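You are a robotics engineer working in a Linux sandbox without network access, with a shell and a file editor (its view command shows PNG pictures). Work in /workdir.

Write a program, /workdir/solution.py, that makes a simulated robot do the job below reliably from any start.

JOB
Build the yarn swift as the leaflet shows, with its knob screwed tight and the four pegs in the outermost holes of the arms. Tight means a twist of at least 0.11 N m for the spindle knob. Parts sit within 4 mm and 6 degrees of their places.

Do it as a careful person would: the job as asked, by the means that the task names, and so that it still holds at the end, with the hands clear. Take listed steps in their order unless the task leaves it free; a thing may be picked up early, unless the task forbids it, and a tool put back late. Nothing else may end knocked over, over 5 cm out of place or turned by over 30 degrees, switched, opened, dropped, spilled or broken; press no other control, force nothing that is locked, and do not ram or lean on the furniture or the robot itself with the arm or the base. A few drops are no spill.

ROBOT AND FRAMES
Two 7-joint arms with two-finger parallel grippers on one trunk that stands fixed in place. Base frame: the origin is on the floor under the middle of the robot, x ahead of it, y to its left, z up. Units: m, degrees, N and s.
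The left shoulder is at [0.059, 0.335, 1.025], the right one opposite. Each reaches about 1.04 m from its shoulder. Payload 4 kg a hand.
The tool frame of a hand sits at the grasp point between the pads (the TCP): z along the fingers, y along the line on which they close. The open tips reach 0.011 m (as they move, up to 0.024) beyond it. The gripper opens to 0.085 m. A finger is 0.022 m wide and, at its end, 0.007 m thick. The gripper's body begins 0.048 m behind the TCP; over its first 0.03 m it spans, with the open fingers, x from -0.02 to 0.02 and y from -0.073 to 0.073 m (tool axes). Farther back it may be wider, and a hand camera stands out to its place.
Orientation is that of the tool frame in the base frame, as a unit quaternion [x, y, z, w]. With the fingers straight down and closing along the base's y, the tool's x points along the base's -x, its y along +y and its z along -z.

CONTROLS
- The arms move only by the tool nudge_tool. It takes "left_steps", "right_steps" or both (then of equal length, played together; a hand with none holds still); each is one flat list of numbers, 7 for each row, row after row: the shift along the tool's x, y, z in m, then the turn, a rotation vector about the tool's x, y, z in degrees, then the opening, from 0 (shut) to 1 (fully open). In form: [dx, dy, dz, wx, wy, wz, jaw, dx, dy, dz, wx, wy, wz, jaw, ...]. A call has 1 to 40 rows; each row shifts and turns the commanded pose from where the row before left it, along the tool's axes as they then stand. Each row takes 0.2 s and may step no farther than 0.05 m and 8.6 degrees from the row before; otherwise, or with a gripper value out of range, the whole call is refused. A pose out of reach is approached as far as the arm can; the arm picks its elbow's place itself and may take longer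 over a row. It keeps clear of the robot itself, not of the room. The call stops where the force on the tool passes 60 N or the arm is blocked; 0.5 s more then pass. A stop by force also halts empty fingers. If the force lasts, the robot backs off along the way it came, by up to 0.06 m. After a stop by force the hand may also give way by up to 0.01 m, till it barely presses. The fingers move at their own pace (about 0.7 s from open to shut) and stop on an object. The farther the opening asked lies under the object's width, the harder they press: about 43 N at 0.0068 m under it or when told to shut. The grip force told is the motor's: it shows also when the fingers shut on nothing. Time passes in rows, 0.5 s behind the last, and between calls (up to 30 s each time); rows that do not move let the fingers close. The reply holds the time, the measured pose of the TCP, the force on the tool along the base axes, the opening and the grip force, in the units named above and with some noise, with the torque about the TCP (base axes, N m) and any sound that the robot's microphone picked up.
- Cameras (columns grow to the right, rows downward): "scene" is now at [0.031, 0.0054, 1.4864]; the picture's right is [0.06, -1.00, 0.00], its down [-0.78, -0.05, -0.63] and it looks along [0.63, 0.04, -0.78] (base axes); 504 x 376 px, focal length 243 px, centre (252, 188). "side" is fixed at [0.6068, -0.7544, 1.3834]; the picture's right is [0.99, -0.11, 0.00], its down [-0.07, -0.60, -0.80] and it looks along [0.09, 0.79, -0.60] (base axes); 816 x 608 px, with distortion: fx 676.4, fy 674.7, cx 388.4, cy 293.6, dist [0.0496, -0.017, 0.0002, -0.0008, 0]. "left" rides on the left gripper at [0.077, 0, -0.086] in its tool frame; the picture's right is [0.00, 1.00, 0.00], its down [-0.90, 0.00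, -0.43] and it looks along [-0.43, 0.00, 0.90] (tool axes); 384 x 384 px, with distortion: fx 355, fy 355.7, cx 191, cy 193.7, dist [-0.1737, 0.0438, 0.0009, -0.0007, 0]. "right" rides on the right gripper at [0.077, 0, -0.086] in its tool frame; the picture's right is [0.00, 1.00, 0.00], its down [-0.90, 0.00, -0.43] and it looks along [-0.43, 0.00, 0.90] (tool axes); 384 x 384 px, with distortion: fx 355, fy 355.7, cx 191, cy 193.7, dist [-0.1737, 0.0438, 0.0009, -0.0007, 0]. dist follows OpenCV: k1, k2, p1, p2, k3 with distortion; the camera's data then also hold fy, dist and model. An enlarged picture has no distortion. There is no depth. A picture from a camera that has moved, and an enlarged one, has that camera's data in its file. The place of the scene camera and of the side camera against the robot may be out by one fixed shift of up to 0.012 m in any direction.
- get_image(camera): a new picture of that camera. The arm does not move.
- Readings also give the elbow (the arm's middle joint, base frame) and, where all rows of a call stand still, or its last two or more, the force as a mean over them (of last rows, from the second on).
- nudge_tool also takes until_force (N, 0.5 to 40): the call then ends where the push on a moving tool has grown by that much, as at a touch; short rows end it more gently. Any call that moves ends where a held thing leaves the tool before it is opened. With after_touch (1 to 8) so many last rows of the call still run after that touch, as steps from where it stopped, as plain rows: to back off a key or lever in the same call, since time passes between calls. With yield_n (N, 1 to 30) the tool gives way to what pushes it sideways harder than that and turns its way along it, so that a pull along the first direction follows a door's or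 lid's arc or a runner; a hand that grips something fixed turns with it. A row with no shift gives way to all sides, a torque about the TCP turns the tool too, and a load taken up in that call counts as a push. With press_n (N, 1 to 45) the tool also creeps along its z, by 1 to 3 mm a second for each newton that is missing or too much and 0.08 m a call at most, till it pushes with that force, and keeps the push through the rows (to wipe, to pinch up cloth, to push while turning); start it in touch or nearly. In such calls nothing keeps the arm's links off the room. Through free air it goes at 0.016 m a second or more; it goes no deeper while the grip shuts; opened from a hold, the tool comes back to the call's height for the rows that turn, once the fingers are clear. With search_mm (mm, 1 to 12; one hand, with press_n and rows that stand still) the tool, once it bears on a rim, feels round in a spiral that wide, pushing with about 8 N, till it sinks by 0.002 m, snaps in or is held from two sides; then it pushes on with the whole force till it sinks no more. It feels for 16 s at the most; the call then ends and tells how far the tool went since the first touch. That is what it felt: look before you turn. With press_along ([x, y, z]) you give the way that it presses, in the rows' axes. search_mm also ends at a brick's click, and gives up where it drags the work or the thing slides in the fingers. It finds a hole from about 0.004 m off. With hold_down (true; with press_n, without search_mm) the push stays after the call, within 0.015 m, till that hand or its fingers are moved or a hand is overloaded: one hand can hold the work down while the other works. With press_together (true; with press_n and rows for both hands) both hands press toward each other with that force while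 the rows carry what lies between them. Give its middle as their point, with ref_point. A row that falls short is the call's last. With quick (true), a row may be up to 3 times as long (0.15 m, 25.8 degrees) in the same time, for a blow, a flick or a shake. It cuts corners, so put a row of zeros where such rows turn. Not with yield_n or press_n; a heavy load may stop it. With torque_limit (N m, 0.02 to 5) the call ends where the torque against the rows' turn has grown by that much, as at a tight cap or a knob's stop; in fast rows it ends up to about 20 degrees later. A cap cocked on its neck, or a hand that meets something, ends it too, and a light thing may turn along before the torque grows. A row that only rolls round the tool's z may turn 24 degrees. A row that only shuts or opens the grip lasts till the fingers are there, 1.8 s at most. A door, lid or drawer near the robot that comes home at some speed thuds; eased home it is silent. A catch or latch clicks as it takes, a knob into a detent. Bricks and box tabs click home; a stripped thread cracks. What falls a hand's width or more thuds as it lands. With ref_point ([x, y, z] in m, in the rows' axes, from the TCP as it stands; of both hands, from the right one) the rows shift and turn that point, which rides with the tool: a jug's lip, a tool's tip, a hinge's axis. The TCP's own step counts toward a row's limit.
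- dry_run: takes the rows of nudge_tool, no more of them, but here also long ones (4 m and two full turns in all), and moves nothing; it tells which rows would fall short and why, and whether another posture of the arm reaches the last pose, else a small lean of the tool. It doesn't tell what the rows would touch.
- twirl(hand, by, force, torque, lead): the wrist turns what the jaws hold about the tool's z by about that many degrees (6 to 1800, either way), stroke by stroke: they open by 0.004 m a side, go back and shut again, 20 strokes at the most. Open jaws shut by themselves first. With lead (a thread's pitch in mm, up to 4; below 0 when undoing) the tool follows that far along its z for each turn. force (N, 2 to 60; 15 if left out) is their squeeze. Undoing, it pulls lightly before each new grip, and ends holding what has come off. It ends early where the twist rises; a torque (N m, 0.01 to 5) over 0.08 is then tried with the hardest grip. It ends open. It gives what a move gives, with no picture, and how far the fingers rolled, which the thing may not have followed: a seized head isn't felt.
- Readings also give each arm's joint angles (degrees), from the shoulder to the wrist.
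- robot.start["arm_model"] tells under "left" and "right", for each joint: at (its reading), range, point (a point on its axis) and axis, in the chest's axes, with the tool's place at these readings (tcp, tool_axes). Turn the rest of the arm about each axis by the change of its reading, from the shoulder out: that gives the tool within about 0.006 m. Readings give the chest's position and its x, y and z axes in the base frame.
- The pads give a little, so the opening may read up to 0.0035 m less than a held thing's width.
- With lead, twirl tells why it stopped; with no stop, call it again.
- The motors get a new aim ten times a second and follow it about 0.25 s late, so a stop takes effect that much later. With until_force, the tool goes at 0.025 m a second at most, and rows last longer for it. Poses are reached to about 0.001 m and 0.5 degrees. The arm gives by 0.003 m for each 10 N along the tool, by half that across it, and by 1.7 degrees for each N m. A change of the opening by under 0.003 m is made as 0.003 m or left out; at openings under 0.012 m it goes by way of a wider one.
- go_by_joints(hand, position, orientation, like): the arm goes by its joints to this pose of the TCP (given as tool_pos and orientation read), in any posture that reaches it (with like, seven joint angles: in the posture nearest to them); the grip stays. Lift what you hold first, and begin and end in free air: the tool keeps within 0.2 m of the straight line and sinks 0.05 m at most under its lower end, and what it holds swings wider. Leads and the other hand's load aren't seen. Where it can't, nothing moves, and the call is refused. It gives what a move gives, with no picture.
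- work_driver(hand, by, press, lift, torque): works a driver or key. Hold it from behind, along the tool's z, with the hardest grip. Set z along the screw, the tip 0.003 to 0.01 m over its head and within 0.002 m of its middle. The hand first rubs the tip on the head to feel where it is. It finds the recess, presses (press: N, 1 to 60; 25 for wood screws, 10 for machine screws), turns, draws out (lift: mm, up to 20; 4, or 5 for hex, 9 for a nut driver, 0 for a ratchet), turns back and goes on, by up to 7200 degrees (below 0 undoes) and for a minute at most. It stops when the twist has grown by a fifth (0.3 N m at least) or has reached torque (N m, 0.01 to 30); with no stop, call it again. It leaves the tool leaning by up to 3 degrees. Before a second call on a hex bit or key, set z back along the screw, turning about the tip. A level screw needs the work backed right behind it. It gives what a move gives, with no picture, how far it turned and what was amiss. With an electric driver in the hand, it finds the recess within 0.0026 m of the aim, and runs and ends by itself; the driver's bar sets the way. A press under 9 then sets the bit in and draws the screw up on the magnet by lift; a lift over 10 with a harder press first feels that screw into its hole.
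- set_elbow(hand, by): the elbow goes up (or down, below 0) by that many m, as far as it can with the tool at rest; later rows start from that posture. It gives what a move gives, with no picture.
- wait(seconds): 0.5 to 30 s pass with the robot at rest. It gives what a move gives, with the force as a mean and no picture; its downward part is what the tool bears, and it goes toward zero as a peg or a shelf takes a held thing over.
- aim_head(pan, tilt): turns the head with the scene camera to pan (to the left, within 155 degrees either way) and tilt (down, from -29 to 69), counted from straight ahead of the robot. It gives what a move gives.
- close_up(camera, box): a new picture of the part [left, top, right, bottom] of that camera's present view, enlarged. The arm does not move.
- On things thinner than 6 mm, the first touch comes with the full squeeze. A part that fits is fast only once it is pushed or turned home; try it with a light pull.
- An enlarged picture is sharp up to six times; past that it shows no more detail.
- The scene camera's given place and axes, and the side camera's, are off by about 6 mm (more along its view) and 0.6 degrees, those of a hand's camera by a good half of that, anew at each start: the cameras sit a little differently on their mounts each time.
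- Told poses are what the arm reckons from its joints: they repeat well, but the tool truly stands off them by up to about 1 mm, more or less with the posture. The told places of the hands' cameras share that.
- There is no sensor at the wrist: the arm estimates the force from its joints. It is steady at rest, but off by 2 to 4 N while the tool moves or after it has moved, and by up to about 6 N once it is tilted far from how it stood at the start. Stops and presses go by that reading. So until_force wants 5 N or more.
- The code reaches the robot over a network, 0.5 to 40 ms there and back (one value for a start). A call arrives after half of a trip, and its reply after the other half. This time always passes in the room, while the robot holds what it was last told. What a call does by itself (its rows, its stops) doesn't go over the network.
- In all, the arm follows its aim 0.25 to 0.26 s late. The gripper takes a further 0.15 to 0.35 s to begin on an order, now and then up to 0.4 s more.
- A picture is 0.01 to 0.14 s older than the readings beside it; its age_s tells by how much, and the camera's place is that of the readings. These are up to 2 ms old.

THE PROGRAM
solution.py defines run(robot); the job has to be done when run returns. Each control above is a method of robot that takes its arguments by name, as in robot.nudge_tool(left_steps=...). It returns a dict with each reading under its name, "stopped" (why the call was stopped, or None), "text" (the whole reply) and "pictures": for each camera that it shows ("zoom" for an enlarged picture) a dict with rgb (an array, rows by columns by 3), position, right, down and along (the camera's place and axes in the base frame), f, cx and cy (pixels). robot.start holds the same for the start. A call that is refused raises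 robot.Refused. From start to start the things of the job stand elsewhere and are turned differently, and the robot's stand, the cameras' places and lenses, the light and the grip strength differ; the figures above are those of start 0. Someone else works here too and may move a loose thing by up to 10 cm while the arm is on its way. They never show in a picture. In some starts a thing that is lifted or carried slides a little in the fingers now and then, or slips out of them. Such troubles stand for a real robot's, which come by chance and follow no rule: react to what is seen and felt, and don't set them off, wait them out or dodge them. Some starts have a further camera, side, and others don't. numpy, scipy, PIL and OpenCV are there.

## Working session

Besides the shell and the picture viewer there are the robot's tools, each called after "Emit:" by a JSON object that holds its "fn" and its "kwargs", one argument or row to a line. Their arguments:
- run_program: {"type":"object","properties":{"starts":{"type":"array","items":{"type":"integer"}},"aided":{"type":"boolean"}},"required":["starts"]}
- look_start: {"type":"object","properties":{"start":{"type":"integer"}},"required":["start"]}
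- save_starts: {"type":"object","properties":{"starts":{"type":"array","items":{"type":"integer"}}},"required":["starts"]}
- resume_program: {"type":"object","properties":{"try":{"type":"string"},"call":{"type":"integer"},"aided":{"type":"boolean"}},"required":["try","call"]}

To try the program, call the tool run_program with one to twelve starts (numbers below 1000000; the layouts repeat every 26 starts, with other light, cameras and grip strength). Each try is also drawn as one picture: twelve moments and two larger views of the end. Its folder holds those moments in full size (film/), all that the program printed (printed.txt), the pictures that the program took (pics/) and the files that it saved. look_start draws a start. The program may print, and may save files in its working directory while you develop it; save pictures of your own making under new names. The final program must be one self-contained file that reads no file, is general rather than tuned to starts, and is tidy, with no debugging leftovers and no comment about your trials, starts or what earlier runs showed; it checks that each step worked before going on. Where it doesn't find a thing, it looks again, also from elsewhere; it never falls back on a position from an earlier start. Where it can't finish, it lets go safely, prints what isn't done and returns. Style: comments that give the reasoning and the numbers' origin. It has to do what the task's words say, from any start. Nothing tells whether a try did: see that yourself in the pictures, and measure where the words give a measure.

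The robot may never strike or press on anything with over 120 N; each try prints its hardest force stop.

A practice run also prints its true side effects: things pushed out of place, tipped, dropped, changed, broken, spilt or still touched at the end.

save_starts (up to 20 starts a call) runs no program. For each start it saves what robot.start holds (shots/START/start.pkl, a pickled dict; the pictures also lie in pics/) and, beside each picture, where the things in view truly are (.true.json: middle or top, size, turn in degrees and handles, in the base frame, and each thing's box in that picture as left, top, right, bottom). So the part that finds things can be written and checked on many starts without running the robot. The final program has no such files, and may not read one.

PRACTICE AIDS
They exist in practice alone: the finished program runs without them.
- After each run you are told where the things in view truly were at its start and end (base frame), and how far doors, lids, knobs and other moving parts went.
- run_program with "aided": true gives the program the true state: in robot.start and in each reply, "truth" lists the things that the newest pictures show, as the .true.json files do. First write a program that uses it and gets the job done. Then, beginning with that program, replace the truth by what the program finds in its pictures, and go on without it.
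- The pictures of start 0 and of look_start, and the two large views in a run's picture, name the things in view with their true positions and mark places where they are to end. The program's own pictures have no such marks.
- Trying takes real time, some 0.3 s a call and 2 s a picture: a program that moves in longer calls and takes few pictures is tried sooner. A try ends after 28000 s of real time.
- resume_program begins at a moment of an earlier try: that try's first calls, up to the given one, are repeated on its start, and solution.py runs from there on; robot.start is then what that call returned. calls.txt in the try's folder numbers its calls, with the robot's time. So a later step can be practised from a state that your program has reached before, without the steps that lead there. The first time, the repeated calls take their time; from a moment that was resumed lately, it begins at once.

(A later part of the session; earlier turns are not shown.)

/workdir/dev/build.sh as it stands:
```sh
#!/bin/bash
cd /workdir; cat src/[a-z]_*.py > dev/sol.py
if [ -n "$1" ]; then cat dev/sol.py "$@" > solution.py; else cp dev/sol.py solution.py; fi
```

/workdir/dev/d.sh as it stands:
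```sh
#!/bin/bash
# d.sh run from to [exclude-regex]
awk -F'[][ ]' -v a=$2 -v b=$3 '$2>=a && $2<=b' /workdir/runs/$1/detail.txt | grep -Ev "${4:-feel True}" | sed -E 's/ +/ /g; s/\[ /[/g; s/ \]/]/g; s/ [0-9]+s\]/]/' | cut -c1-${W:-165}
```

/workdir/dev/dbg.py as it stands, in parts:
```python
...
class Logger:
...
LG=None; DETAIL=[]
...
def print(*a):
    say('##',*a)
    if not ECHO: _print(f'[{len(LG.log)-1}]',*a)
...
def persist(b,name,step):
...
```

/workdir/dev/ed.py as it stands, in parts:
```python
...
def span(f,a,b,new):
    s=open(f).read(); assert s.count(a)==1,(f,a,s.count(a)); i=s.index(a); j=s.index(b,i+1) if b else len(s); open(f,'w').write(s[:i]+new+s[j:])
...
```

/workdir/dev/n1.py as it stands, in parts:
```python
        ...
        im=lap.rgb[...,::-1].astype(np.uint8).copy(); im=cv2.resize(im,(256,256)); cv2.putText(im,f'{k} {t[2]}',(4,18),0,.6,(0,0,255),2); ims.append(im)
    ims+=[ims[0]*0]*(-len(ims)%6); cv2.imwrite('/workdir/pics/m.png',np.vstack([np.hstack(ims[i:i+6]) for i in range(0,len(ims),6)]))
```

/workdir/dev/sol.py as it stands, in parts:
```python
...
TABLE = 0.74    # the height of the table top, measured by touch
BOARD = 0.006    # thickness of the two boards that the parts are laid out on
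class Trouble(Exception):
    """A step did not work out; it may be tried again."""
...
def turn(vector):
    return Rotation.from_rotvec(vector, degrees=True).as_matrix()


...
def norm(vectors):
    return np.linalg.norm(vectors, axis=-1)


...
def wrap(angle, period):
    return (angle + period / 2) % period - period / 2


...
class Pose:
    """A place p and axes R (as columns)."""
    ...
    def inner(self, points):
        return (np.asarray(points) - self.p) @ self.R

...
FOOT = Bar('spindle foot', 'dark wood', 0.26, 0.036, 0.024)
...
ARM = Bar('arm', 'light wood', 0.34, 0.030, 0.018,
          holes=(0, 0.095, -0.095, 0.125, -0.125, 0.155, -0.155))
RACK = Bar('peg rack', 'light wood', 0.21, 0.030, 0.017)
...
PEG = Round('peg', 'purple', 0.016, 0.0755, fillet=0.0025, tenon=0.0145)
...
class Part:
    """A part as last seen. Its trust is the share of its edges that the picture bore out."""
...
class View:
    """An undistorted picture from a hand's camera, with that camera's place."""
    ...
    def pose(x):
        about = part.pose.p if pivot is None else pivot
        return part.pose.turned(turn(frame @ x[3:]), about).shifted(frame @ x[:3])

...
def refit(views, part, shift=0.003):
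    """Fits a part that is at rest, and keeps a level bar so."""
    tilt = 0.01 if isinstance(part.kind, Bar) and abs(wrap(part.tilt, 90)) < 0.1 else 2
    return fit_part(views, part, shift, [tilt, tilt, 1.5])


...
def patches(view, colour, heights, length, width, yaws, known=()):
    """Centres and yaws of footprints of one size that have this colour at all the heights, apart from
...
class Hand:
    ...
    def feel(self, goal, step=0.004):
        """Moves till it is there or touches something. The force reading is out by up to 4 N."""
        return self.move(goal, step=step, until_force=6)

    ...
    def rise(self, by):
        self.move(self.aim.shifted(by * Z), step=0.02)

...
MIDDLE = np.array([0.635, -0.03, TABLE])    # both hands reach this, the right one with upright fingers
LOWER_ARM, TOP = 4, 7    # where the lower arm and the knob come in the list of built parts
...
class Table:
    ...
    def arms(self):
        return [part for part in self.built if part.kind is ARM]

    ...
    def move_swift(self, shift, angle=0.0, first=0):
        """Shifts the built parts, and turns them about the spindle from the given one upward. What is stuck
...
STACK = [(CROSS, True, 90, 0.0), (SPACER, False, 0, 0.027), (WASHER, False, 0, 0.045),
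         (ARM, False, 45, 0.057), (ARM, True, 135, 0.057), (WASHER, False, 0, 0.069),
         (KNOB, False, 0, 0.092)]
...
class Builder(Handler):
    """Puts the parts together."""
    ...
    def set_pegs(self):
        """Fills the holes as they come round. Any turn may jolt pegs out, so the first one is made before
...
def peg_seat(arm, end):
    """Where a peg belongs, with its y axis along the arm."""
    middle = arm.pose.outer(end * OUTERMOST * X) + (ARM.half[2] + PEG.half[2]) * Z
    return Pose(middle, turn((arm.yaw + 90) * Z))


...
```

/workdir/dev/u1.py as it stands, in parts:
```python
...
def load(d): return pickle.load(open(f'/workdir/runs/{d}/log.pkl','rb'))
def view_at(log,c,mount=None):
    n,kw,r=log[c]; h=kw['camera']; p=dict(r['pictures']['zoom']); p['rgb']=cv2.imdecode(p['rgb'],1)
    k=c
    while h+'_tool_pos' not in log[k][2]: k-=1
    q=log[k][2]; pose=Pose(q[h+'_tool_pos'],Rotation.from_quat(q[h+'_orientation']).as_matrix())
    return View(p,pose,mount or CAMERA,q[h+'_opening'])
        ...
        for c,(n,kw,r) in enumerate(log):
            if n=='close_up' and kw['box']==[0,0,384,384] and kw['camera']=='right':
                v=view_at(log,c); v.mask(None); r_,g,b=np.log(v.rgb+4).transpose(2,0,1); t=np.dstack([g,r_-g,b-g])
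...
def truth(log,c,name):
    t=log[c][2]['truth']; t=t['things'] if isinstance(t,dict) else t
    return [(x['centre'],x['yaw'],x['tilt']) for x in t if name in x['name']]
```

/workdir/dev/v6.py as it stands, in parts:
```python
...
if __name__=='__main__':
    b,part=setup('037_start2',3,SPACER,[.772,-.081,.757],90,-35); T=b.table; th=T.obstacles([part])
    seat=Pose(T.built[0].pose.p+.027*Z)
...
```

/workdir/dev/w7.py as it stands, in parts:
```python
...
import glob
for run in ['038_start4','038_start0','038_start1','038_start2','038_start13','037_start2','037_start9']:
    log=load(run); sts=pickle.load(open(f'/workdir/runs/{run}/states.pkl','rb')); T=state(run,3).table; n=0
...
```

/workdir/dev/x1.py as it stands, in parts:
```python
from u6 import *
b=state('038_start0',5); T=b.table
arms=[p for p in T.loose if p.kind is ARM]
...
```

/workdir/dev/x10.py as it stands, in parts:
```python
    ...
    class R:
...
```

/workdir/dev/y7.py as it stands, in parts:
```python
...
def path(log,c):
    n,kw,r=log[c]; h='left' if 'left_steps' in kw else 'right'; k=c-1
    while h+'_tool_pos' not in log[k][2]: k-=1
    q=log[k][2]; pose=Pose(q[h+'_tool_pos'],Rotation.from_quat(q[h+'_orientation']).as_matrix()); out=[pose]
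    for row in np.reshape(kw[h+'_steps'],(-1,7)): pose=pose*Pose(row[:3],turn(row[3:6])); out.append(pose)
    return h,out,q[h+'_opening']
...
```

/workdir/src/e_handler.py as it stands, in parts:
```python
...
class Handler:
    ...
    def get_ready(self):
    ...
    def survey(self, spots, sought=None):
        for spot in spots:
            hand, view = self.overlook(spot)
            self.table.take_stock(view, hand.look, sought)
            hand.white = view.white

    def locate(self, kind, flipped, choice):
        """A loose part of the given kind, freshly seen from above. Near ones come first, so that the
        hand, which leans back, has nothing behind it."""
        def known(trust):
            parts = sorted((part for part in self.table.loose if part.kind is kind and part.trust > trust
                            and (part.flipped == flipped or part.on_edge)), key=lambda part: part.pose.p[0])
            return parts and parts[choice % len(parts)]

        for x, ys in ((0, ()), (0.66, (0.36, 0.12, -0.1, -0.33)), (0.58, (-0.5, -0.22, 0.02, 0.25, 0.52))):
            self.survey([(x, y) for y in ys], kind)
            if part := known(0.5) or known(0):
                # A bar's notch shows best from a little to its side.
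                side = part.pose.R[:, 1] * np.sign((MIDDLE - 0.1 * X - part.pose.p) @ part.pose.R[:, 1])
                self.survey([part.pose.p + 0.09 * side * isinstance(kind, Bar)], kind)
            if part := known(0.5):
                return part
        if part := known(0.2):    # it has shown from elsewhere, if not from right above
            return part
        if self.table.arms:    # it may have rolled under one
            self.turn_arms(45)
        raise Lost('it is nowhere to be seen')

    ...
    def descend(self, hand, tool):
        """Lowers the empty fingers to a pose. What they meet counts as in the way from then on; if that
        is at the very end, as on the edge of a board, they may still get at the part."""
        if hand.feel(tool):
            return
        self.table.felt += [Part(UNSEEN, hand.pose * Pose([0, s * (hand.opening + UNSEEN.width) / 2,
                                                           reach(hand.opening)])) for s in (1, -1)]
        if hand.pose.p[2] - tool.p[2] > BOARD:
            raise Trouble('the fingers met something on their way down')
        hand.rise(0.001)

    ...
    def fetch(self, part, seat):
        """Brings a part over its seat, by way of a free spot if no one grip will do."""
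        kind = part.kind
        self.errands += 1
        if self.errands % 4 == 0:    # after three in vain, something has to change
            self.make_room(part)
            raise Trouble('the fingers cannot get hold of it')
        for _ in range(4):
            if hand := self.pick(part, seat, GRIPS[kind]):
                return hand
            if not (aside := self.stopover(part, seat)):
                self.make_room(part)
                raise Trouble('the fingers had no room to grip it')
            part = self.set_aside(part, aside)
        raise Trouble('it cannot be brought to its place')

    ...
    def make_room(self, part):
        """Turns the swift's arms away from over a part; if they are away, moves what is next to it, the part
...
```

Emit:
{"fn": "resume_program", "kwargs": {
  "try": "067_start106",
  "call": 235
}}

```text
start 106: the program ran to its end; ended at 348 s after 23 calls; force stops 0; side effects: none; picture: runs/069_start106/film.png
truly, at the start (base frame, m): spindle foot middle [0.707, -0.089, 0.789], turned 108.0 degrees; cross foot middle [0.705, 0.182, 0.758], turned 0.0 degrees; spindle spacer middle [0.538, -0.291, 0.755], turned -19.0 degrees; nylon washer middle [0.735, -0.385, 0.757], turned -90.0 degrees; nylon washer middle [0.795, -0.385, 0.757], turned -90.0 degrees; swift arm middle [0.705, 0.25, 0.755], turned 0.0 degrees; swift arm middle [0.705, 0.316, 0.755], turned 0.0 degrees; yarn peg middle [0.615, -0.305, 0.792], turned -90.0 degrees; yarn peg middle [0.672, -0.305, 0.792], turned -90.0 degrees; yarn peg middle [0.729, -0.305, 0.792], turned -90.0 degrees; yarn peg middle [0.786, -0.305, 0.792], turned -90.0 degrees; spindle knob middle [0.672, -0.385, 0.757], turned 0.0 degrees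; arm board middle [0.705, 0.25, 0.743], turned -90.0 degrees; peg board middle [0.7, -0.345, 0.751], turned -90.0 degrees
truly, at the end (base frame, m): spindle foot middle [0.631, -0.025, 0.789], turned 90.0 degrees; cross foot middle [0.632, -0.025, 0.752], turned 0.0 degrees; spindle spacer middle [0.631, -0.024, 0.779], turned -18.0 degrees; nylon washer middle [0.632, -0.025, 0.797], turned -105.0 degrees; nylon washer middle [0.795, -0.385, 0.757], turned -90.0 degrees; swift arm middle [0.705, 0.25, 0.755], turned 0.0 degrees; swift arm middle [0.705, 0.316, 0.755], turned 0.0 degrees; yarn peg middle [0.615, -0.305, 0.792], turned -90.0 degrees; yarn peg middle [0.672, -0.305, 0.792], turned -90.0 degrees; yarn peg middle [0.729, -0.305, 0.792], turned -90.0 degrees; yarn peg middle [0.786, -0.305, 0.792], turned -90.0 degrees; spindle knob middle [0.672, -0.385, 0.757], turned 0.0 degrees; arm board middle [0.705, 0.25, 0.743], turned -90.0 degrees; peg board middle [0.7, -0.345, 0.751], turned -90.0 degrees
[0.667  0.3211 1.0302] True [ 0.07224712 -0.00076722 -0.08059561]
[([703.0, 315.0, 759.0], False, 0, 0.75, 0.99), ([703.0, 249.0, 753.0], False, 0, 0.71, 0.99)]
[([703.0, 315.0, 760.0], False, 0, 0.72, 0.99), ([703.0, 249.0, 754.0], False, 0, 0.7, 0.99)]
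[([703.0, 315.0, 759.0], False, 0, 0.74, 0.99), ([703.0, 249.0, 754.0], False, 0, 0.71, 0.99)]
[([703.0, 315.0, 760.0], False, 0, 0.72, 0.99), ([703.0, 249.0, 753.0], False, 0, 0.68, 0.99)]
[([703.0, 315.0, 760.0], False, 0, 0.71, 1.0), ([703.0, 249.0, 754.0], False, 0, 0.75, 0.99)]
[([703.0, 316.0, 758.0], True, 0, 0.7, 0.99), ([703.0, 249.0, 754.0], False, 0, 0.72, 0.99)]
```

Emit:
{"fn": "resume_program", "kwargs": {
  "try": "067_start101",
  "call": 731
}}

```text
start 101: the program ran to its end; ended at 1171 s after 10 calls; force stops 0; side effects: none; picture: runs/070_start101/film.png
truly, at the start (base frame, m): spindle foot middle [0.708, 0.074, 0.789], turned 20.0 degrees; cross foot middle [0.673, 0.211, 0.758], turned -5.0 degrees; spindle spacer middle [0.543, -0.309, 0.755], turned -6.0 degrees; nylon washer middle [0.735, -0.335, 0.757], turned -90.0 degrees; nylon washer middle [0.795, -0.335, 0.757], turned -90.0 degrees; swift arm middle [0.705, 0.297, 0.755], turned 4.0 degrees; swift arm middle [0.701, 0.363, 0.755], turned 4.0 degrees; yarn peg middle [0.615, -0.255, 0.792], turned -90.0 degrees; yarn peg middle [0.672, -0.255, 0.792], turned -90.0 degrees; yarn peg middle [0.729, -0.255, 0.792], turned -90.0 degrees; yarn peg middle [0.786, -0.255, 0.792], turned -90.0 degrees; spindle knob middle [0.686, -0.314, 0.757], turned 59.0 degrees; arm board middle [0.705, 0.297, 0.743], turned -86.0 degrees; peg board middle [0.7, -0.295, 0.751], turned -90.0 degrees
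truly, at the end (base frame, m): spindle foot middle [0.632, -0.03, 0.789], turned 91.0 degrees; cross foot middle [0.632, -0.03, 0.752], turned 0.0 degrees; spindle spacer middle [0.632, -0.03, 0.779], turned 0.0 degrees; nylon washer middle [0.632, -0.03, 0.797], turned -90.0 degrees; nylon washer middle [0.632, -0.031, 0.821], turned -107.0 degrees; swift arm middle [0.632, -0.031, 0.809], turned -45.0 degrees; swift arm middle [0.632, -0.031, 0.809], turned 46.0 degrees; yarn peg middle [0.524, -0.144, 0.847], turned -40.0 degrees; yarn peg middle [0.523, 0.079, 0.848], turned 135.0 degrees; yarn peg middle [0.74, 0.08, 0.849], turned 45.0 degrees; yarn peg middle [0.786, -0.255, 0.792], turned -90.0 degrees; spindle knob middle [0.632, -0.03, 0.836], turned 17.0 degrees; peg board middle [0.7, -0.295, 0.751], turned -90.0 degrees; swift leaflet middle [1.01, -0.058, 0.873], turned -90.0 degrees; arm board middle [0.705, 0.297, 0.743], turned -86.0 degrees; kraft card bundle middle [1.2, -0.36, 0.757], turned -88.0 degrees
clock: 1156.6
left_tool_pos: [0.5795, 0.4, 1.0299]
left_orientation: [0.976, -0.001, 0.217, 0.0]
left_force: [-1.6, 1.0, 3.2]
left_moment: [-0.32, 0.26, -0.09]
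left_opening: 0.0317
left_grip_force: 0.0
left_joint angles: [-23.5, 15.4, -16.7, 98.0, 1.2, 42.3, 7.7]
left_elbow: [0.1591, 0.379, 1.4312]
right_tool_pos: [0.7795, -0.2551, 0.8652]
right_orientation: [0.981, 0.001, 0.192, 0.001]
right_force: [0.5, 1.4, 2.3]
right_moment: [-0.19, -0.01, -0.04]
right_opening: 0.0363
right_grip_force: 0.1
right_joint angles: [5.8, 50.9, -2.6, 65.4, 7.0, 42.1, -11.3]
right_elbow: [0.3851, -0.3019, 1.2908]
right joints allow a turn about the tool's z of: [200.0, -210.0]
chest position: [-0.0, -0.0, 1.0249]
chest axes: [[1.0, 0.0, 0.0], [0.0, 1.0, 0.0], [0.0, 0.0, 1.0]]
head pan, tilt: [3.8, 48.4]
stopped in row 6 (right hand): the force on the tool changed by as much as was asked; the commanded pose n
True [ 0.78   -0.2551  0.8179] None
True [ 0.7801 -0.255   0.8179] None
True [ 0.7805 -0.2549  0.8175] None
```

```bash
cd /workdir && grep mount runs/068_start106/detail.txt; ls runs/069_start106/pics | wc -l; cat > dev/n2.py <<'EOF'
from u1 import *
out=pickle.load(open('/workdir/runs/069_start106/views.pkl','rb'))
V=lambda d:View(d,Pose(*d['tool']),Pose(*d['mount']),0.085)
ims=[cv2.resize(d['rgb'][...,::-1],(448,448)) for d in out[0]]
cv2.imwrite('/workdir/pics/m.png',np.hstack(ims))
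for vs in out[:2]:
    view,*laps=map(V,vs)
    for (centre,yaw),lap in zip(patches(view,ARM.colour,(TABLE+0.008,TABLE+ARM.height),ARM.length,ARM.width,range(0,180,3)),laps):
        guess=Pose(centre+(TABLE+0.004+ARM.height/2)*Z,turn(yaw*Z))
        fits=[refit([view,lap],Part(ARM,guess*Pose(0*Z,turn(roll*X))),0.004) for roll in(0,180)]
        print(centre,[(round(float(b.trust),2),round(float(refit([lap],b,0.001).trust),2)) for b in fits])
# close views before the grip
import glob
for run in ('068_start106','068_start101','045_start52','038_start0','038_start2','038_start8','037_start2'):
    log=load(run); n=0
    for c,(name,kw,r) in enumerate(log):
        if name!='close_up' or 'truth' not in r: continue
        v=view_at(log,c)
        if not 0.79<v.tool.p[2]<0.84 or v.opening<0.04: continue
        for t in truth(log,c,'swift arm'):
            if t[0][2]<0.77 and norm((t[0]-v.tool.p)[:2])<0.075 and abs(v.tool.inner(t[0])[1])<0.045:
                yaw=t[1]; p=refit([v],Part(ARM,Pose(t[0],turn(yaw*Z)@turn(t[2]*X))),0.004)
                o=refit([v],Part(ARM,p.pose*Pose(0*Z,turn(180*X))),0.003)
                print(run,c,t[2],'eye',(p.pose.inner(v.camera.p)*1000).round(),'true %.2f wrong %.2f'%(p.trust,o.trust))
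EOF
python3 dev/n2.py
```

```text
[8 22s]   mount True [-4.88 -0.72  5.23]
[14 28s]   mount True [-0.65 -2.   -3.97]
40
[0.7  0.32 0.  ] [(0.75, 0.85), (0.75, 0.81)]
[0.7  0.25 0.  ] [(0.71, 0.97), (0.59, 0.68)]
[0.7  0.32 0.  ] [(0.72, 0.86), (0.71, 0.79)]
[0.7  0.25 0.  ] [(0.7, 0.97), (0.58, 0.68)]
068_start106 167 0 eye [ -7. -27. 180.] true 0.67 wrong 0.54
068_start106 309 0 eye [ -5.  42. 176.] true 0.92 wrong 0.80
068_start106 309 180 eye [  -5.   25. -176.] true 0.81 wrong 0.68
068_start106 313 0 eye [ -5.   1. 155.] true 0.95 wrong 0.72
068_start106 360 180 eye [  -5.  -40. -174.] true 0.87 wrong 0.64
068_start106 364 180 eye [  -6.   -0. -154.] true 0.87 wrong 0.83
068_start101 232 0 eye [ -3.  42. 184.] true 0.92 wrong 0.79
068_start101 232 180 eye [  -3.   24. -184.] true 0.72 wrong 0.65
068_start101 236 0 eye [ -3.   2. 164.] true 1.00 wrong 0.83
068_start101 283 180 eye [  -4.  -42. -185.] true 0.97 wrong 0.76
068_start101 287 180 eye [  -3.   -2. -165.] true 0.95 wrong 0.87
045_start52 93 0 eye [ -4. -26. 189.] true 0.82 wrong 0.70
045_start52 237 0 eye [ -1.  41. 185.] true 0.95 wrong 0.80
045_start52 237 180 eye [  -1.   26. -185.] true 0.73 wrong 0.56
045_start52 241 0 eye [ -2.   1. 164.] true 1.00 wrong 0.81
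045_start52 288 180 eye [  -2.   38. -185.] true 0.95 wrong 0.70
045_start52 292 180 eye [  -2.   -2. -165.] true 0.97 wrong 0.85
038_start0 95 0 eye [ -3. -26. 184.] true 0.90 wrong 0.76
038_start0 291 0 eye [ -1.  40. 185.] true 0.96 wrong 0.83
038_start0 291 180 eye [  16.    1. -185.] true 0.93 wrong 0.79
038_start0 295 0 eye [ -1.   1. 165.] true 1.00 wrong 0.92
038_start0 295 180 eye [  17.   40. -165.] true 0.97 wrong 0.75
038_start2 100 0 eye [ -5. -26. 181.] true 0.68 wrong 0.59
038_start2 409 0 eye [ -2.  44. 179.] true 0.90 wrong 0.77
038_start2 409 180 eye [  -2.   23. -177.] true 0.85 wrong 0.66
038_start2 413 0 eye [ -2.   3. 157.] true 0.99 wrong 0.76
038_start2 460 180 eye [  -3.  -42. -176.] true 0.95 wrong 0.69
038_start2 464 180 eye [  -4.   -1. -155.] true 0.93 wrong 0.87
038_start8 93 0 eye [ -3. -27. 185.] true 0.85 wrong 0.70
038_start8 135 0 eye [ 28. -22. 182.] true 0.86 wrong 0.69
037_start2 100 0 eye [ -5. -26. 185.] true 0.86 wrong 0.59
037_start2 142 0 eye [ 54. -11. 181.] true 0.98 wrong 0.82
```

View /workdir/pics/m.png

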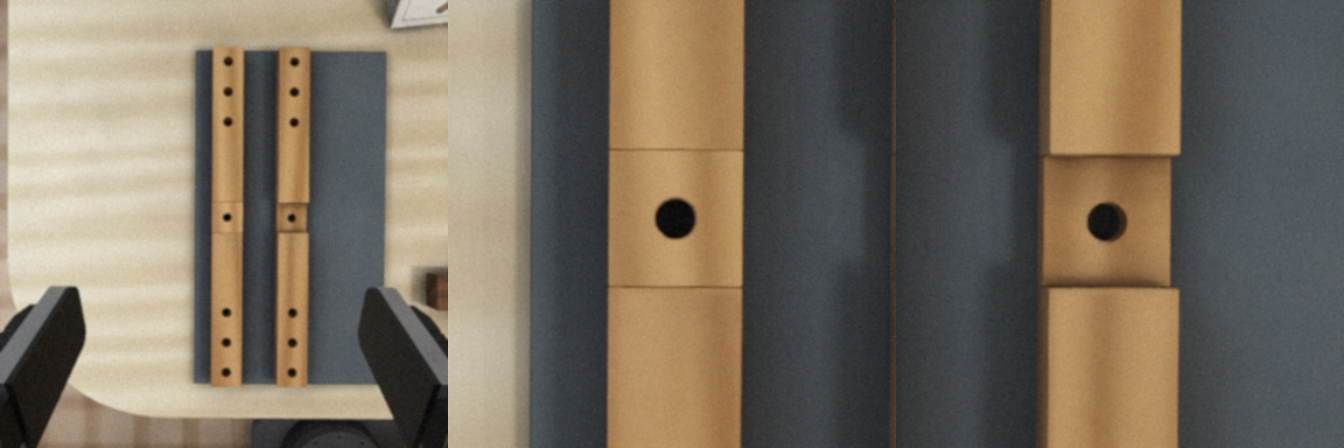

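```bash
cd /workdir && cat > dev/e17.py <<'EOF'
import sys; sys.path.insert(0,'dev'); from ed import *
span(E,'        for x, ys in ((0, ()), (0.66,','        if part := known(0.2):','''        for x, ys in ((0, ()), (0.72, (0.36, 0.12, -0.1, -0.33)), (0.58, (-0.5, -0.22, 0.02, 0.25, 0.52))):
            self.survey([(x, y) for y in ys], kind)
            part = known(0.5) or known(0)
            for _ in range(3):
                if not part:
                    break
                # From right above, a bar looks the same either way up. So it is looked at from its side,
                # and if another one comes first after that, that one gets a look of its own.
                spot, across = part.pose.p, part.pose.R[:, 1] * isinstance(kind, Bar)
                self.survey([spot + 0.09 * across * np.sign((MIDDLE - 0.1 * X - spot) @ across)], kind)
                if (part := known(0.5)) and norm(part.pose.p - spot) < 0.02:
                    return part
''')
sub(E,'''        """Lowers the empty fingers to a pose. What they meet counts as in the way from then on; if that
        is at the very end, as on the edge of a board, they may still get at the part."""
        if hand.feel(tool):
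            return
''','''        """Lowers the empty fingers to a pose. The force reading alone may stop them once, but what they
        meet twice counts as in the way; if that is at the very end, as on the edge of a board, they may
        still get at the part."""
        if hand.feel(tool):
            return
        hand.rise(0.003)
        if hand.feel(tool):
            return
''')
sub(E,'''            self.make_room(part)
            raise Trouble('the fingers cannot get hold of it')
''','''            self.make_room(part)
            self.table.felt = []    # nor need what was felt earlier still be there
            raise Trouble('the fingers cannot get hold of it')
''')
EOF
python3 dev/e17.py && cat > dev/x11.py <<'EOF'

_Li=Logger.__init__
def _i2(s,robot,old=None,upto=0):
    _Li(s,robot,old,upto); st=dict(_pk.load(open('/workdir/runs/054_start70/log.pkl','rb'))[0][2]); st.update({k:v for k,v in robot.start.items() if k!='pictures'})
    s.start=s.last=st; s.log=[('start',{},st)]
Logger.__init__=_i2
def build(b):
    t=b.table; LG.get_image(camera='scene'); T=lambda n:[x for x in LG.truth if x['name']==n]
    _print([(x['name'],x['centre'],x['yaw'],x['tilt']) for x in LG.truth if x['name'] in('yarn peg','swift arm','swift leaflet')])
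    hub=np.array([*HUB,0.752])
    t.built=[Part(FOOT,Pose(hub,turn(YAW*Z)))]+[Part(k,Pose(hub+min(z,0.084)*Z,turn((a+YAW)*Z)@turn(180*f*X))) for k,f,a,z in STACK]
    t.move_swift(0*Z,wrap(T('swift arm')[0]['yaw']-t.arms[0].yaw,180),LOWER_ARM)
    for hole in itertools.product(t.arms,(1,-1)):
        if any(norm(peg_seat(*hole).p-p['centre'])<0.02 for p in T('yarn peg')): t.built.append(Part(PEG,peg_seat(*hole)))
    t.fixtures=[Part(RACK,Pose([0.7,RACKY,TABLE+BOARD+RACK.half[2]]))]
    b.persist('first look',lambda _:b.get_ready()); b.set_pegs()
Builder.build=build
HUB,YAW,RACKY=(0.633,-0.030),-89,-0.255
EOF
dev/build.sh dev/dbg.py dev/x11.py; awk '$2>1225 && $2<1330 {sub("nudge_tool","n",$4); sub("close_up","C",$4); sub("go_by_joints","j",$4); sub("dry_run","d",$4); printf "%s:%s:%s ", $1,$2,$4}' runs/067_start100/calls.txt; sed -n '/def locate/,/def plan/p' src/e_handler.py
```

```text
793:1225.6:n 794:1226.7:n 795:1227.5:j 796:1231.2:n 797:1231.3:C 798:1232.4:n 799:1233.2:j 800:1235.3:n 801:1235.3:C 802:1235.5:C 803:1239.5:n 804:1239.6:C 805:1240.7:n 806:1241.5:j 807:1243.7:n 808:1243.7:C 809:1243.8:C 810:1248.1:n 811:1249.3:n 812:1250.0:j 813:1254.0:n 814:1254.0:C 815:1255.1:n 816:1255.9:j 817:1258.1:n 818:1258.1:C 819:1258.2:C 820:1258.5:d 821:1261.5:n 822:1261.5:C 823:1262.7:n 824:1263.4:j 825:1265.5:n 826:1265.6:C 827:1265.8:d 828:1267.3:n 829:1269.3:n 830:1272.8:n 831:1272.8:C 832:1274.2:n 833:1282.8:n 834:1288.1:n 835:1289.5:n 836:1291.0:n 837:1292.5:n 838:1293.3:j 839:1296.5:n 840:1298.0:n 841:1298.0:C 842:1300.5:n 843:1301.3:j 844:1305.2:n 845:1305.3:d 846:1306.4:n 847:1307.2:j 848:1311.2:n 849:1311.2:C 850:1312.3:n 851:1313.1:j 852:1315.2:n 853:1315.3:C 854:1315.5:d 855:1316.7:n 856:1318.7:n 857:1322.2:n 858:1322.2:C 859:1323.6:n     def locate(self, kind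, flipped, choice):
        """A loose part of the given kind, freshly seen from above. Near ones come first, so that the
        hand, which leans back, has nothing behind it."""
        def known(trust):
            parts = sorted((part for part in self.table.loose if part.kind is kind and part.trust > trust
                            and (part.flipped == flipped or part.on_edge)), key=lambda part: part.pose.p[0])
            return parts and parts[choice % len(parts)]

        for x, ys in ((0, ()), (0.72, (0.36, 0.12, -0.1, -0.33)), (0.58, (-0.5, -0.22, 0.02, 0.25, 0.52))):
            self.survey([(x, y) for y in ys], kind)
            part = known(0.5) or known(0)
            for _ in range(3):
                if not part:
                    break
                # From right above, a bar looks the same either way up. So it is looked at from its side,
                # and if another one comes first after that, that one gets a look of its own.
                spot, across = part.pose.p, part.pose.R[:, 1] * isinstance(kind, Bar)
                self.survey([spot + 0.09 * across * np.sign((MIDDLE - 0.1 * X - spot) @ across)], kind)
                if (part := known(0.5)) and norm(part.pose.p - spot) < 0.02:
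                    return part
        if part := known(0.2):    # it has shown from elsewhere, if not from right above
            return part
        if self.table.arms:    # it may have rolled under one
            self.turn_arms(45)
        raise Lost('it is nowhere to be seen')

    def plan(self, part, seat, takings, things):
```

Emit:
{"fn": "resume_program", "kwargs": {
  "try": "067_start100",
  "call": 813,
  "aided": true
}}

```text
start 100: the program ran to its end; ended at 4274 s after 2283 calls; force stops 0; side effects: none; picture: runs/071_start100/film.png
truly, at the start (base frame, m): spindle foot middle [0.683, -0.05, 0.789], turned -93.0 degrees; cross foot middle [0.702, 0.233, 0.758], turned 1.0 degrees; spindle spacer middle [0.61, -0.335, 0.761], turned -90.0 degrees; nylon washer middle [0.735, -0.335, 0.757], turned -90.0 degrees; nylon washer middle [0.795, -0.335, 0.757], turned -90.0 degrees; swift arm middle [0.701, 0.301, 0.755], turned 1.0 degrees; swift arm middle [0.7, 0.367, 0.755], turned 1.0 degrees; yarn peg middle [0.615, -0.255, 0.792], turned -90.0 degrees; yarn peg middle [0.672, -0.255, 0.792], turned -90.0 degrees; yarn peg middle [0.729, -0.255, 0.792], turned -90.0 degrees; yarn peg middle [0.786, -0.255, 0.792], turned -90.0 degrees; spindle knob middle [0.533, -0.266, 0.751], turned 88.0 degrees; arm board middle [0.701, 0.301, 0.743], turned -89.0 degrees
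truly, at the end (base frame, m): spindle foot middle [0.63, -0.05, 0.789], turned -89.0 degrees; cross foot middle [0.63, -0.05, 0.752], turned 1.0 degrees; spindle spacer middle [0.63, -0.049, 0.779], turned -48.0 degrees; nylon washer middle [0.63, -0.049, 0.797], turned -48.0 degrees; nylon washer middle [0.631, -0.049, 0.821], turned 151.0 degrees; swift arm middle [0.631, -0.049, 0.809], turned -133.0 degrees; swift arm middle [0.631, -0.049, 0.809], turned -44.0 degrees; yarn peg middle [0.525, -0.163, 0.848], turned -111.0 degrees; yarn peg middle [0.736, 0.064, 0.848], turned -75.0 degrees; yarn peg middle [0.521, 0.059, 0.849], turned -167.0 degrees; yarn peg middle [0.742, -0.157, 0.847], turned 133.0 degrees; spindle knob middle [0.63, -0.05, 0.836], turned 89.0 degrees; arm board middle [0.701, 0.301, 0.743], turned -89.0 degrees; peg board middle [0.7, -0.295, 0.751], turned -90.0 degrees
truly, parts that move: gift box front wall turns from 90 (shut) to 0 (open) degrees: -0 at the start, -0 to -0 on the way, -0 at the end
[('swift arm', [0.633, -0.031, 0.809], -46.0, 0), ('swift arm', [0.633, -0.031, 0.809], 46.0, 180), ('yarn peg', [0.524, -0.143, 0.847], -30.0, 0), ('yarn peg', [0.898, -0.063, 0.748], -3.0, 90), ('yarn peg', [0.741, 0.079, 0.849], 59.0, 0), ('yarn peg', [0.741, -0.142, 0.847], -45.0, 0), ('swift leaflet', [1.02, -0.04, 0.873], -80.0, 0)]
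[171] peg: the fingers had no room to grip it
[245] sound thud
[247] sound thud
[247] peg: the fingers had no room to grip it
[321] peg: the fingers had no room to grip it
[367] peg: the fingers cannot get hold of it
[448] peg: the fingers had no room to grip it
[532] peg: the fingers had no room to grip it
[774] peg: the fingers had no room to grip it
[1010] sound thud
[1010] peg: it slipped out of the fingers
[1084] peg: it slipped out of the fingers
[1275] sound thud
[1281] peg: the arm is not where it was
[1354] peg: the fingers had no room to grip it
[1407] peg: the fingers had no room to grip it
[1463] peg: the fingers had no room to grip it
[1525] peg: the fingers cannot get hold of it
[2032] peg: the fingers had no room to grip it
[2089] peg: the fingers had no room to grip it
[2282] The swift is built.
calls 2284 clock 4273.7 cpu 149
```

```bash
cd /workdir; ls -la runs/071_start100/ | head; W=150 dev/d.sh 071_start100 100 1300 'feel True|rocked|hold|inspect|swift spindle|confirm peg True|lined|target|stock *$' | awk '!/dry:/ || n++<6' | head -150
```

```text
total 119672
drwxr-xr-x   4 agent agent      4096 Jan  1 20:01 .
drwxr-xr-x 191 agent agent      4096 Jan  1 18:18 ..
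-rw-r--r--   1 agent agent     73714 Jan  1  1970 calls.txt
-rw-r--r--   1 agent agent     74650 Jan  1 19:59 detail.txt
drwxr-xr-x   2 agent agent      4096 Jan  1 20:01 film
-rw-r--r--   1 agent agent   1609387 Jan  1  1970 film.png
-rw-r--r--   1 agent agent 119241891 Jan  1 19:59 log.pkl
drwxr-xr-x   2 agent agent     36864 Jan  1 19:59 pics
-rw-r--r--   1 agent agent      1196 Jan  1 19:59 printed.txt
[102] plan peg [522.9 80.2 855.8] tilt 0.0 q 1.00 | err [-1.1 1.2 -0.5] tilt 0 ('left', 0, 22, np.float64(0.036), '->', -45, 22)
[111] plan peg [522.8 78.9 854.7] tilt 0.0 q 1.00 | err [-1.2 -0.1 -1.6] tilt 0 ('left', 0, 22, np.float64(0.036), '->', -45, 22)
[120] turned arms 90.9
[142] stock peg895,-71/90
[151] stock peg897,-70/90
[156] stock peg897,-70/90
[162] stock peg897,-70/90
[162] plan peg [897.5 -69.8 747.9] tilt 90.0 q 0.95 | err [-0.5 -6.8 -7.3] tilt 90 None
[171] push True peg [877.5 -68.7 747.9] tilt 90.0 q 0.95 | err [-20.5 -5.7 -7.3] tilt 90
[171] ## peg: the fingers had no room to grip it
[177] stock peg879,-69/90
[222] == confirm peg False
[226] stock peg878,-69/90
[226] plan peg [877.9 -68.7 747.9] tilt 90.0 q 0.93 | err [-1.1 -7.7 -7.3] tilt 90 None
[230] plan peg [522.5 -140.2 855.8] tilt 0.0 q 1.00 | err [-3.5 0.8 -0.5] tilt 0 ('left', 0, 22, np.float64(0.036), '->', -45, 22)
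[239] plan peg [524.8 -140.9 854.8] tilt 0.0 q 0.95 | err [-1.2 0.1 -1.5] tilt 0 ('left', 0, 22, np.float64(0.036), '->', -45, 22)
[245] SOUND thud
[247] SOUND thud
[247] turned arms -9.1
[247] ## peg: the fingers had no room to grip it
[254] stock peg878,-69/90
[271] == confirm peg False
[281] == confirm peg False
[288] == confirm peg False
[295] == confirm peg False
[300] stock peg494,41/90 peg878,-69/90
[300] plan peg [878.4 -68.5 748.] tilt 90.0 q 0.90 | err [-0.6 -7.5 -7.3] tilt 90 None
[304] plan arm [631.7 -30.1 809.] tilt 0.0 q 1.00 yaw -164.4 | err [-6.3 -6.1 0.] tilt 0 yaw -164.0 ('left', 16, 10, np.float64(0.05), '->', 16, 10)
[313] plan arm [637.4 -24. 808.9] tilt 0.0 q 0.94 yaw -164.4 | err [-0.6 -0. -0.1] tilt 0 yaw -164.0 ('left', 16, 10, np.float64(0.05), '->', 16, 10)
[321] turned arms 20.5
[321] ## peg: the fingers had no room to grip it
[328] stock peg878,-69/90 peg493,42/90 peg760,34/90(0.64)
[340] == confirm peg False
[346] stock peg495,41/84 peg879,-69/90 peg761,34/90(0.60)
[350] plan arm [636.9 -23.9 809.] tilt 0.0 q 1.00 yaw 126.3 | err [-1.1 0.1 0.] tilt 0 yaw -144.0 ('left', -54, 10, np.float64(0.05), '->', -54, 10)
[359] plan arm [637.8 -23.9 809.3] tilt 0.0 q 0.96 yaw 126.2 | err [-0.2 0.1 0.3] tilt 0 yaw -144.0 ('left', -54, 10, np.float64(0.05), '->', -54, 10)
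[367] turned arms 33.6
[374] stock peg762,34/90 peg879,-69/90 peg495,41/84(0.40)
[380] plan arm [640.2 -23.8 809.] tilt 0.0 q 1.00 yaw -111.1 | err [1.2 -0.8 0.] tilt 0 yaw -111.0 ('right', 69, 10, np.float64(0.05), '->', 69, 10)
[387] plan arm [638.8 -23.3 809.8] tilt 0.0 q 0.98 yaw -110.9 | err [-0.2 -0.3 0.8] tilt 0 yaw -111.0 ('right', 69, 10, np.float64(0.05), '->', 69, 10
[396] turned arms -90
[408] == confirm peg False
[413] stock peg761,33/90 peg878,-69/90 peg495,41/84(0.16)
[413] plan peg [760.6 33.5 747.9] tilt 90.0 q 0.94 | err [-4.4 -6.5 -7.3] tilt 90 None
[417] plan arm [639.5 -23.7 809.] tilt 0.0 q 1.00 yaw 158.7 | err [1.5 0.3 0.] tilt 180 yaw -111.0 ('left', -21, 10, np.float64(0.05), '->', -21, 10)
[426] plan arm [637.6 -23.6 808.7] tilt 0.0 q 0.96 yaw 158.6 | err [-0.4 0.4 -0.3] tilt 180 yaw -111.0 ('left', -21, 10, np.float64(0.05), '->', -21, 
[434] turned arms -21.9
[435] plan spindle foot [639.5 -23.7 752.] tilt 0.0 q 1.00 yaw -88.2 | err [1.5 0.3 -0.] tilt 0 yaw -89.0 ('left', -88, 25, np.float64(0.056), '->', -
[440] plan spindle foot [637.8 -23.3 752.] tilt 0.0 q 0.91 yaw -89.3 | err [-0.2 0.7 0.] tilt 0 yaw -89.0 ('left', -89, 25, np.float64(0.056), '->', -
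[448] slid swift [-9.45 -26.3 0.]
[448] ## peg: the fingers had no room to grip it
[454] stock peg878,-69/90 peg491,40/82 peg760,33/90
[464] plan arm [629. -49.6 809.] tilt 0.0 q 1.00 yaw 136.0 | err [-1. -0.6 0.] tilt 0 yaw 136.0 ('left', -44, 10, np.float64(0.05), '->', -44, 10)
[473] plan arm [629.7 -49.2 808.6] tilt 0.0 q 0.97 yaw 136.0 | err [-0.3 -0.2 -0.4] tilt 0 yaw 136.0 ('left', -44, 10, np.float64(0.05), '->', -44, 10
[482] turned arms 90
[499] == confirm peg False
[504] stock peg761,34/90 peg878,-69/90 peg491,40/82(0.33)
[511] stock peg761,34/90 peg879,-69/90 peg491,40/82(0.13)
[515] plan arm [629.3 -49.7 809.] tilt 0.0 q 1.00 yaw 136.0 | err [-0.7 -0.7 0.] tilt 0 yaw -134.0 ('left', -44, 10, np.float64(0.05), '->', -44, 10)
[524] plan arm [629.2 -49.7 809.4] tilt 0.0 q 0.96 yaw 135.8 | err [-0.8 -0.7 0.4] tilt 0 yaw -134.0 ('left', -44, 10, np.float64(0.05), '->', -44, 10
[532] turned arms 31.3
[532] ## peg: the fingers had no room to grip it
[539] stock peg762,34/90 peg492,41/84 peg879,-69/90
[545] plan arm [629.3 -49.7 809.] tilt 0.0 q 1.00 yaw -104.2 | err [-0.7 0.3 0.] tilt 0 yaw -104.0 ('right', 76, 10, np.float64(0.05), '->', 76, 10)
[552] plan arm [629.6 -50.2 808.6] tilt 0.0 q 0.94 yaw -104.1 | err [-0.4 -0.2 -0.4] tilt 0 yaw -104.0 ('right', 76, 10, np.float64(0.05), '->', 76, 1
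[561] turned arms -90
[573] == confirm peg False
[581] stock peg493,41/90 peg760,34/90 peg879,-69/90
[581] plan peg [492.6 40.7 747.9] tilt 90.0 q 0.99 | err [1.6 -6.3 -7.3] tilt 90 None
[582] plan peg [492.6 40.7 747.9] tilt 90.0 q 0.99 | err [1.6 -6.3 -7.3] tilt 90 ('left', -67, 0, np.float64(0.036), '->', 90, 0)
[583] plan peg [550. 135. 747.9] tilt 90.0 q 1.00 | err [59. 88. -7.3] tilt 90 ('left', -90, 50, np.float64(0.036), '->', 90, -40)
[584] plan peg [492.6 40.7 747.9] tilt 90.0 q 0.99 | err [1.6 -6.3 -7.3] tilt 90 ('left', -67, 0, np.float64(0.036), '->', 90, 0)
[593] plan peg [493.2 39.8 747.9] tilt 90.0 q 0.88 | err [2.2 -7.2 -7.3] tilt 90 ('left', -68, 0, np.float64(0.036), '->', 90, 0)
[605] release at [0.55, 0.128, 0.748] 91
[607] put down peg [550. 134.7 747.9] tilt 90.0 q 1.00 | err [0. 6.7 -7.3] tilt 91
[608] dry: left hand would fall short: row 2, 3, 4, 5 (row 2: joint 6, 7 at its end (1 is at the shoulder); short by 0.01
[609] dry: left hand would fall short: row 2, 3, 4, 5 (row 2: joint 6, 7 at its end (1 is at the shoulder); short by 0.00
[610] dry: left hand would fall short: row 2, 3, 4, 5, 6 (row 2: joint 6, 7 at its end (1 is at the shoulder); short by 0
[611] dry: left hand would fall short: row 2, 3, 4, 5, 6 (row 2: joint 6, 7 at its end (1 is at the shoulder); short by 0
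[612] plan peg [550. 134.7 747.9] tilt 90.0 q 1.00 | err [0. 6.7 -7.3] tilt 91 ('left', -90, 0, np.float64(0.036), '->', 0, 0)
[616] plan peg [555. 140. 747.9] tilt 90.0 q 1.00 | err [5. 12. -7.3] tilt 91 ('right', 0, 50, np.float64(0.036), '->', -60, -40)
[617] plan peg [550. 134.7 747.9] tilt 90.0 q 1.00 | err [0. 6.7 -7.3] tilt 91 ('left', -90, 50, np.float64(0.036), '->', 0, 50)
[626] plan peg [550.4 135.3 745.9] tilt 90.0 q 0.98 | err [0.4 7.3 -9.3] tilt 90 ('left', -90, 50, np.float64(0.036), '->', 0, 50)
[639] release at [0.563, 0.14, 0.749] 90
[641] put down peg [554.8 140. 747.9] tilt 90.0 q 1.00 | err [-8.2 -0. -8.3] tilt 90
[644] plan peg [554.8 140. 747.9] tilt 90.0 q 1.00 | err [-8.2 -0. -8.3] tilt 90 ('right', 0, 50, np.float64(0.036), '->', -60, -40)
[653] plan peg [555.1 139.7 747.9] tilt 90.0 q 0.81 | err [-7.9 -0.3 -7.3] tilt 90 ('right', 0, 50, np.float64(0.036), '->', -60, -40)
[685] release at [0.596, -0.201, 0.846] 0
[692] >>>> step 3 last look resume at 690
[696] plan peg [593.5 -200.5 855.8] tilt 0.0 q 1.00 | err [-2.5 0.5 2.5] tilt 0 ('right', 0, 22, np.float64(0.036), '->', 45, 22)
[705] plan peg [595.8 -201.5 854.3] tilt 0.0 q 0.92 | err [-0.2 -0.5 1.] tilt 0 ('right', 0, 22, np.float64(0.036), '->', 45, 22)
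[714] turned arms 59.5
[728] >>>> step 4 peg resume at 726
[729] plan peg [742.8 -155.3 855.8] tilt 0.0 q 1.00 | err [-0.2 -0.3 2.5] tilt 0 ('right', 0, 28, np.float64(0.036), '->', 15, 28)
[734] plan peg [742.7 -155.4 853.5] tilt 0.0 q 0.90 | err [-0.3 -0.4 0.2] tilt 0 ('right', 0, 28, np.float64(0.036), '->', 15, 28)
[743] turned arms 89.0
[755] stock peg761,34/90 peg879,-68/90
[759] plan peg [738.9 60.4 855.8] tilt 0.0 q 1.00 | err [0.9 -2.6 2.5] tilt 0 ('left', 0, 22, np.float64(0.036), '->', -15, 22)
[766] plan peg [737. 62.2 852.7] tilt 0.0 q 0.98 | err [-1. -0.8 -0.5] tilt 0 ('left', 0, 22, np.float64(0.036), '->', -15, 22)
[774] turned arms 32.2
[774] ## peg: the fingers had no room to grip it
[778] stock peg761,33/90 peg874,-64/90(0.56)
[798] plan peg [660.2 102.3 855.8] tilt 0.0 q 1.00 | err [-0.8 -0.7 2.5] tilt 0 ('right', 15, 22, np.float64(0.036), '->', 15, 22)
[807] plan peg [660. 103.2 853.5] tilt 0.0 q 0.99 | err [-1. 0.2 0.2] tilt 0 ('right', 15, 22, np.float64(0.036), '->', 15, 22)
[816] turned arms -90
[830] == confirm peg False
[835] stock peg761,34/90 peg877,-68/84
[836] plan peg [761.2 33.7 747.9] tilt 90.0 q 1.00 | err [-3.8 -6.3 -7.3] tilt 90 ('right', 60, 20, np.float64(0.036), '->', 0, 20)
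[837] plan peg [555. 170. 747.9] tilt 90.0 q 1.00 | err [-210. 130. -7.3] tilt 90 ('right', 0, 50, np.float64(0.036), '->', -75, -40)
[838] plan peg [761.2 33.7 747.9] tilt 90.0 q 1.00 | err [-3.8 -6.3 -7.3] tilt 90 ('right', 60, 20, np.float64(0.036), '->', 0, 20)
[847] plan peg [761.3 33.2 747.9] tilt 90.0 q 0.86 | err [-3.7 -6.8 -7.3] tilt 90 ('right', 60, 20, np.float64(0.036), '->', 0, 20)
[859] release at [0.562, 0.17, 0.748] 90
[861] put down peg [554.2 170.2 747.9] tilt 90.0 q 1.00 | err [-7.8 0.2 -7.3] tilt 90
[862] plan peg [554.2 170.2 747.9] tilt 90.0 q 1.00 | err [-7.8 0.2 -7.3] tilt 90 ('right', 0, 50, np.float64(0.036), '->', -75, -40)
[869] plan peg [554.2 171.1 747.9] tilt 90.0 q 0.97 | err [-7.8 0.1 -7.3] tilt 90 ('right', 0, 50, np.float64(0.036), '->', -75, -40)
[901] release at [0.605, -0.203, 0.848] 0
[908] >>>> step 5 peg resume at 906
[909] plan peg [604.4 -202.5 855.8] tilt 0.0 q 1.00 | err [-0.6 0.5 0.5] tilt 0 ('right', 0, 22, np.float64(0.036), '->', 15, 22)
[914] plan peg [604.4 -202.5 854.6] tilt 0.0 q 0.89 | err [-0.6 0.5 -0.6] tilt 0 ('right', 0, 22, np.float64(0.036), '->', 15, 22)
[923] turned arms 90.0
[932] plan peg [656.5 103. 855.8] tilt 0.0 q 1.00 | err [-5.5 0. 2.5] tilt 0 ('left', 0, 22, np.float64(0.036), '->', 45, 22)
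[941] plan peg [660.9 102.8 853.3] tilt 0.0 q 1.00 | err [-1.1 -0.2 0.1] tilt 0 ('left', 0, 22, np.float64(0.036), '->', 45, 22)
[950] turned arms 56.1
[964] stock peg876,-69/83
[965] dry: right hand would fall short: row 5, 6 (row 5: joint 7 at its end (1 is at the shoulder); short by 0.079 m and 
[966] plan peg [876.1 -69. 752.3] tilt 83.3 q 0.88 | err [-2.9 -8. -3.] tilt 90 ('right', 88, 36, np.float64(0.036), '->', 0, 50)
[967] plan peg [700. 175. 747.9] tilt 90.0 q 1.00 | err [-43. 117. -106.3] tilt 0 ('right', 0, 50, np.float64(0.036), '->', -90, -40)
[968] plan peg [876.1 -69. 752.3] tilt 83.3 q 0.88 | err [-2.9 -8. -3.] tilt 90 ('right', 88, 36, np.float64(0.036), '->', 0, 50)
[975] plan peg [878.1 -68.5 748.8] tilt 84.3 q 0.76 | err [-0.9 -7.5 -6.4] tilt 90 ('right', 87, 12, np.float64(0.036), '->', 0, 19)
[978] stop: stopped in row 12 (right hand): the force on the tool changed by as mu
[978] feel False [-0.3 -0.1 4.1] F [1.3, -0.5, 2.9]
[990] stop: stopped in row 8 (right hand): the force on the tool changed by as muc
[990] feel False [-0.1 0.3 1.1] F [2.2, -2.6, 0.5]
[991] release at [0.708, 0.174, 0.749] 91
[993] put down peg [700.2 174.8 748.] tilt 90.0 q 1.00 | err [-7.8 0.8 -8.3] tilt 91
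[994] plan peg [700.2 174.8 748.] tilt 90.0 q 1.00 | err [-7.8 0.8 -8.3] tilt 91 ('right', 0, 50, np.float64(0.036), '->', -90, -40)
[1001] plan peg [700.5 176.2 748.] tilt 90.0 q 0.94 | err [-7.5 0.2 -7.3] tilt 90 ('right', 0, 50, np.float64(0.036), '->', -90, -40)
[1010] stop: stopped in row 7 (right hand): the held thing left the tool; the comma
[1010] SOUND thud
[1010] ## peg: it slipped out of the fingers
[1019] stock peg712,158/90
[1056] == confirm peg False
[1063] stock peg711,158/90
[1067] plan peg [711.3 157.6 748.] tilt 90.0 q 0.92 | err [-8.7 1.6 -7.3] tilt 90 ('right', -12, 50, np.float64(0.036), '->', -90, -40)
[1076] plan peg [712.6 158.1 748.] tilt 90.0 q 0.92 | err [-7.4 2.1 -7.3] tilt 90 ('right', -12, 50, np.float64(0.036), '->', -90, -40)
[1084] stop: stopped in row 4 (right hand): the held thing left the tool; the comma
[1084] ## peg: it slipped out of the fingers
[1093] stock peg697,130/90
[1130] == confirm peg False
[1137] stock peg697,130/90
```

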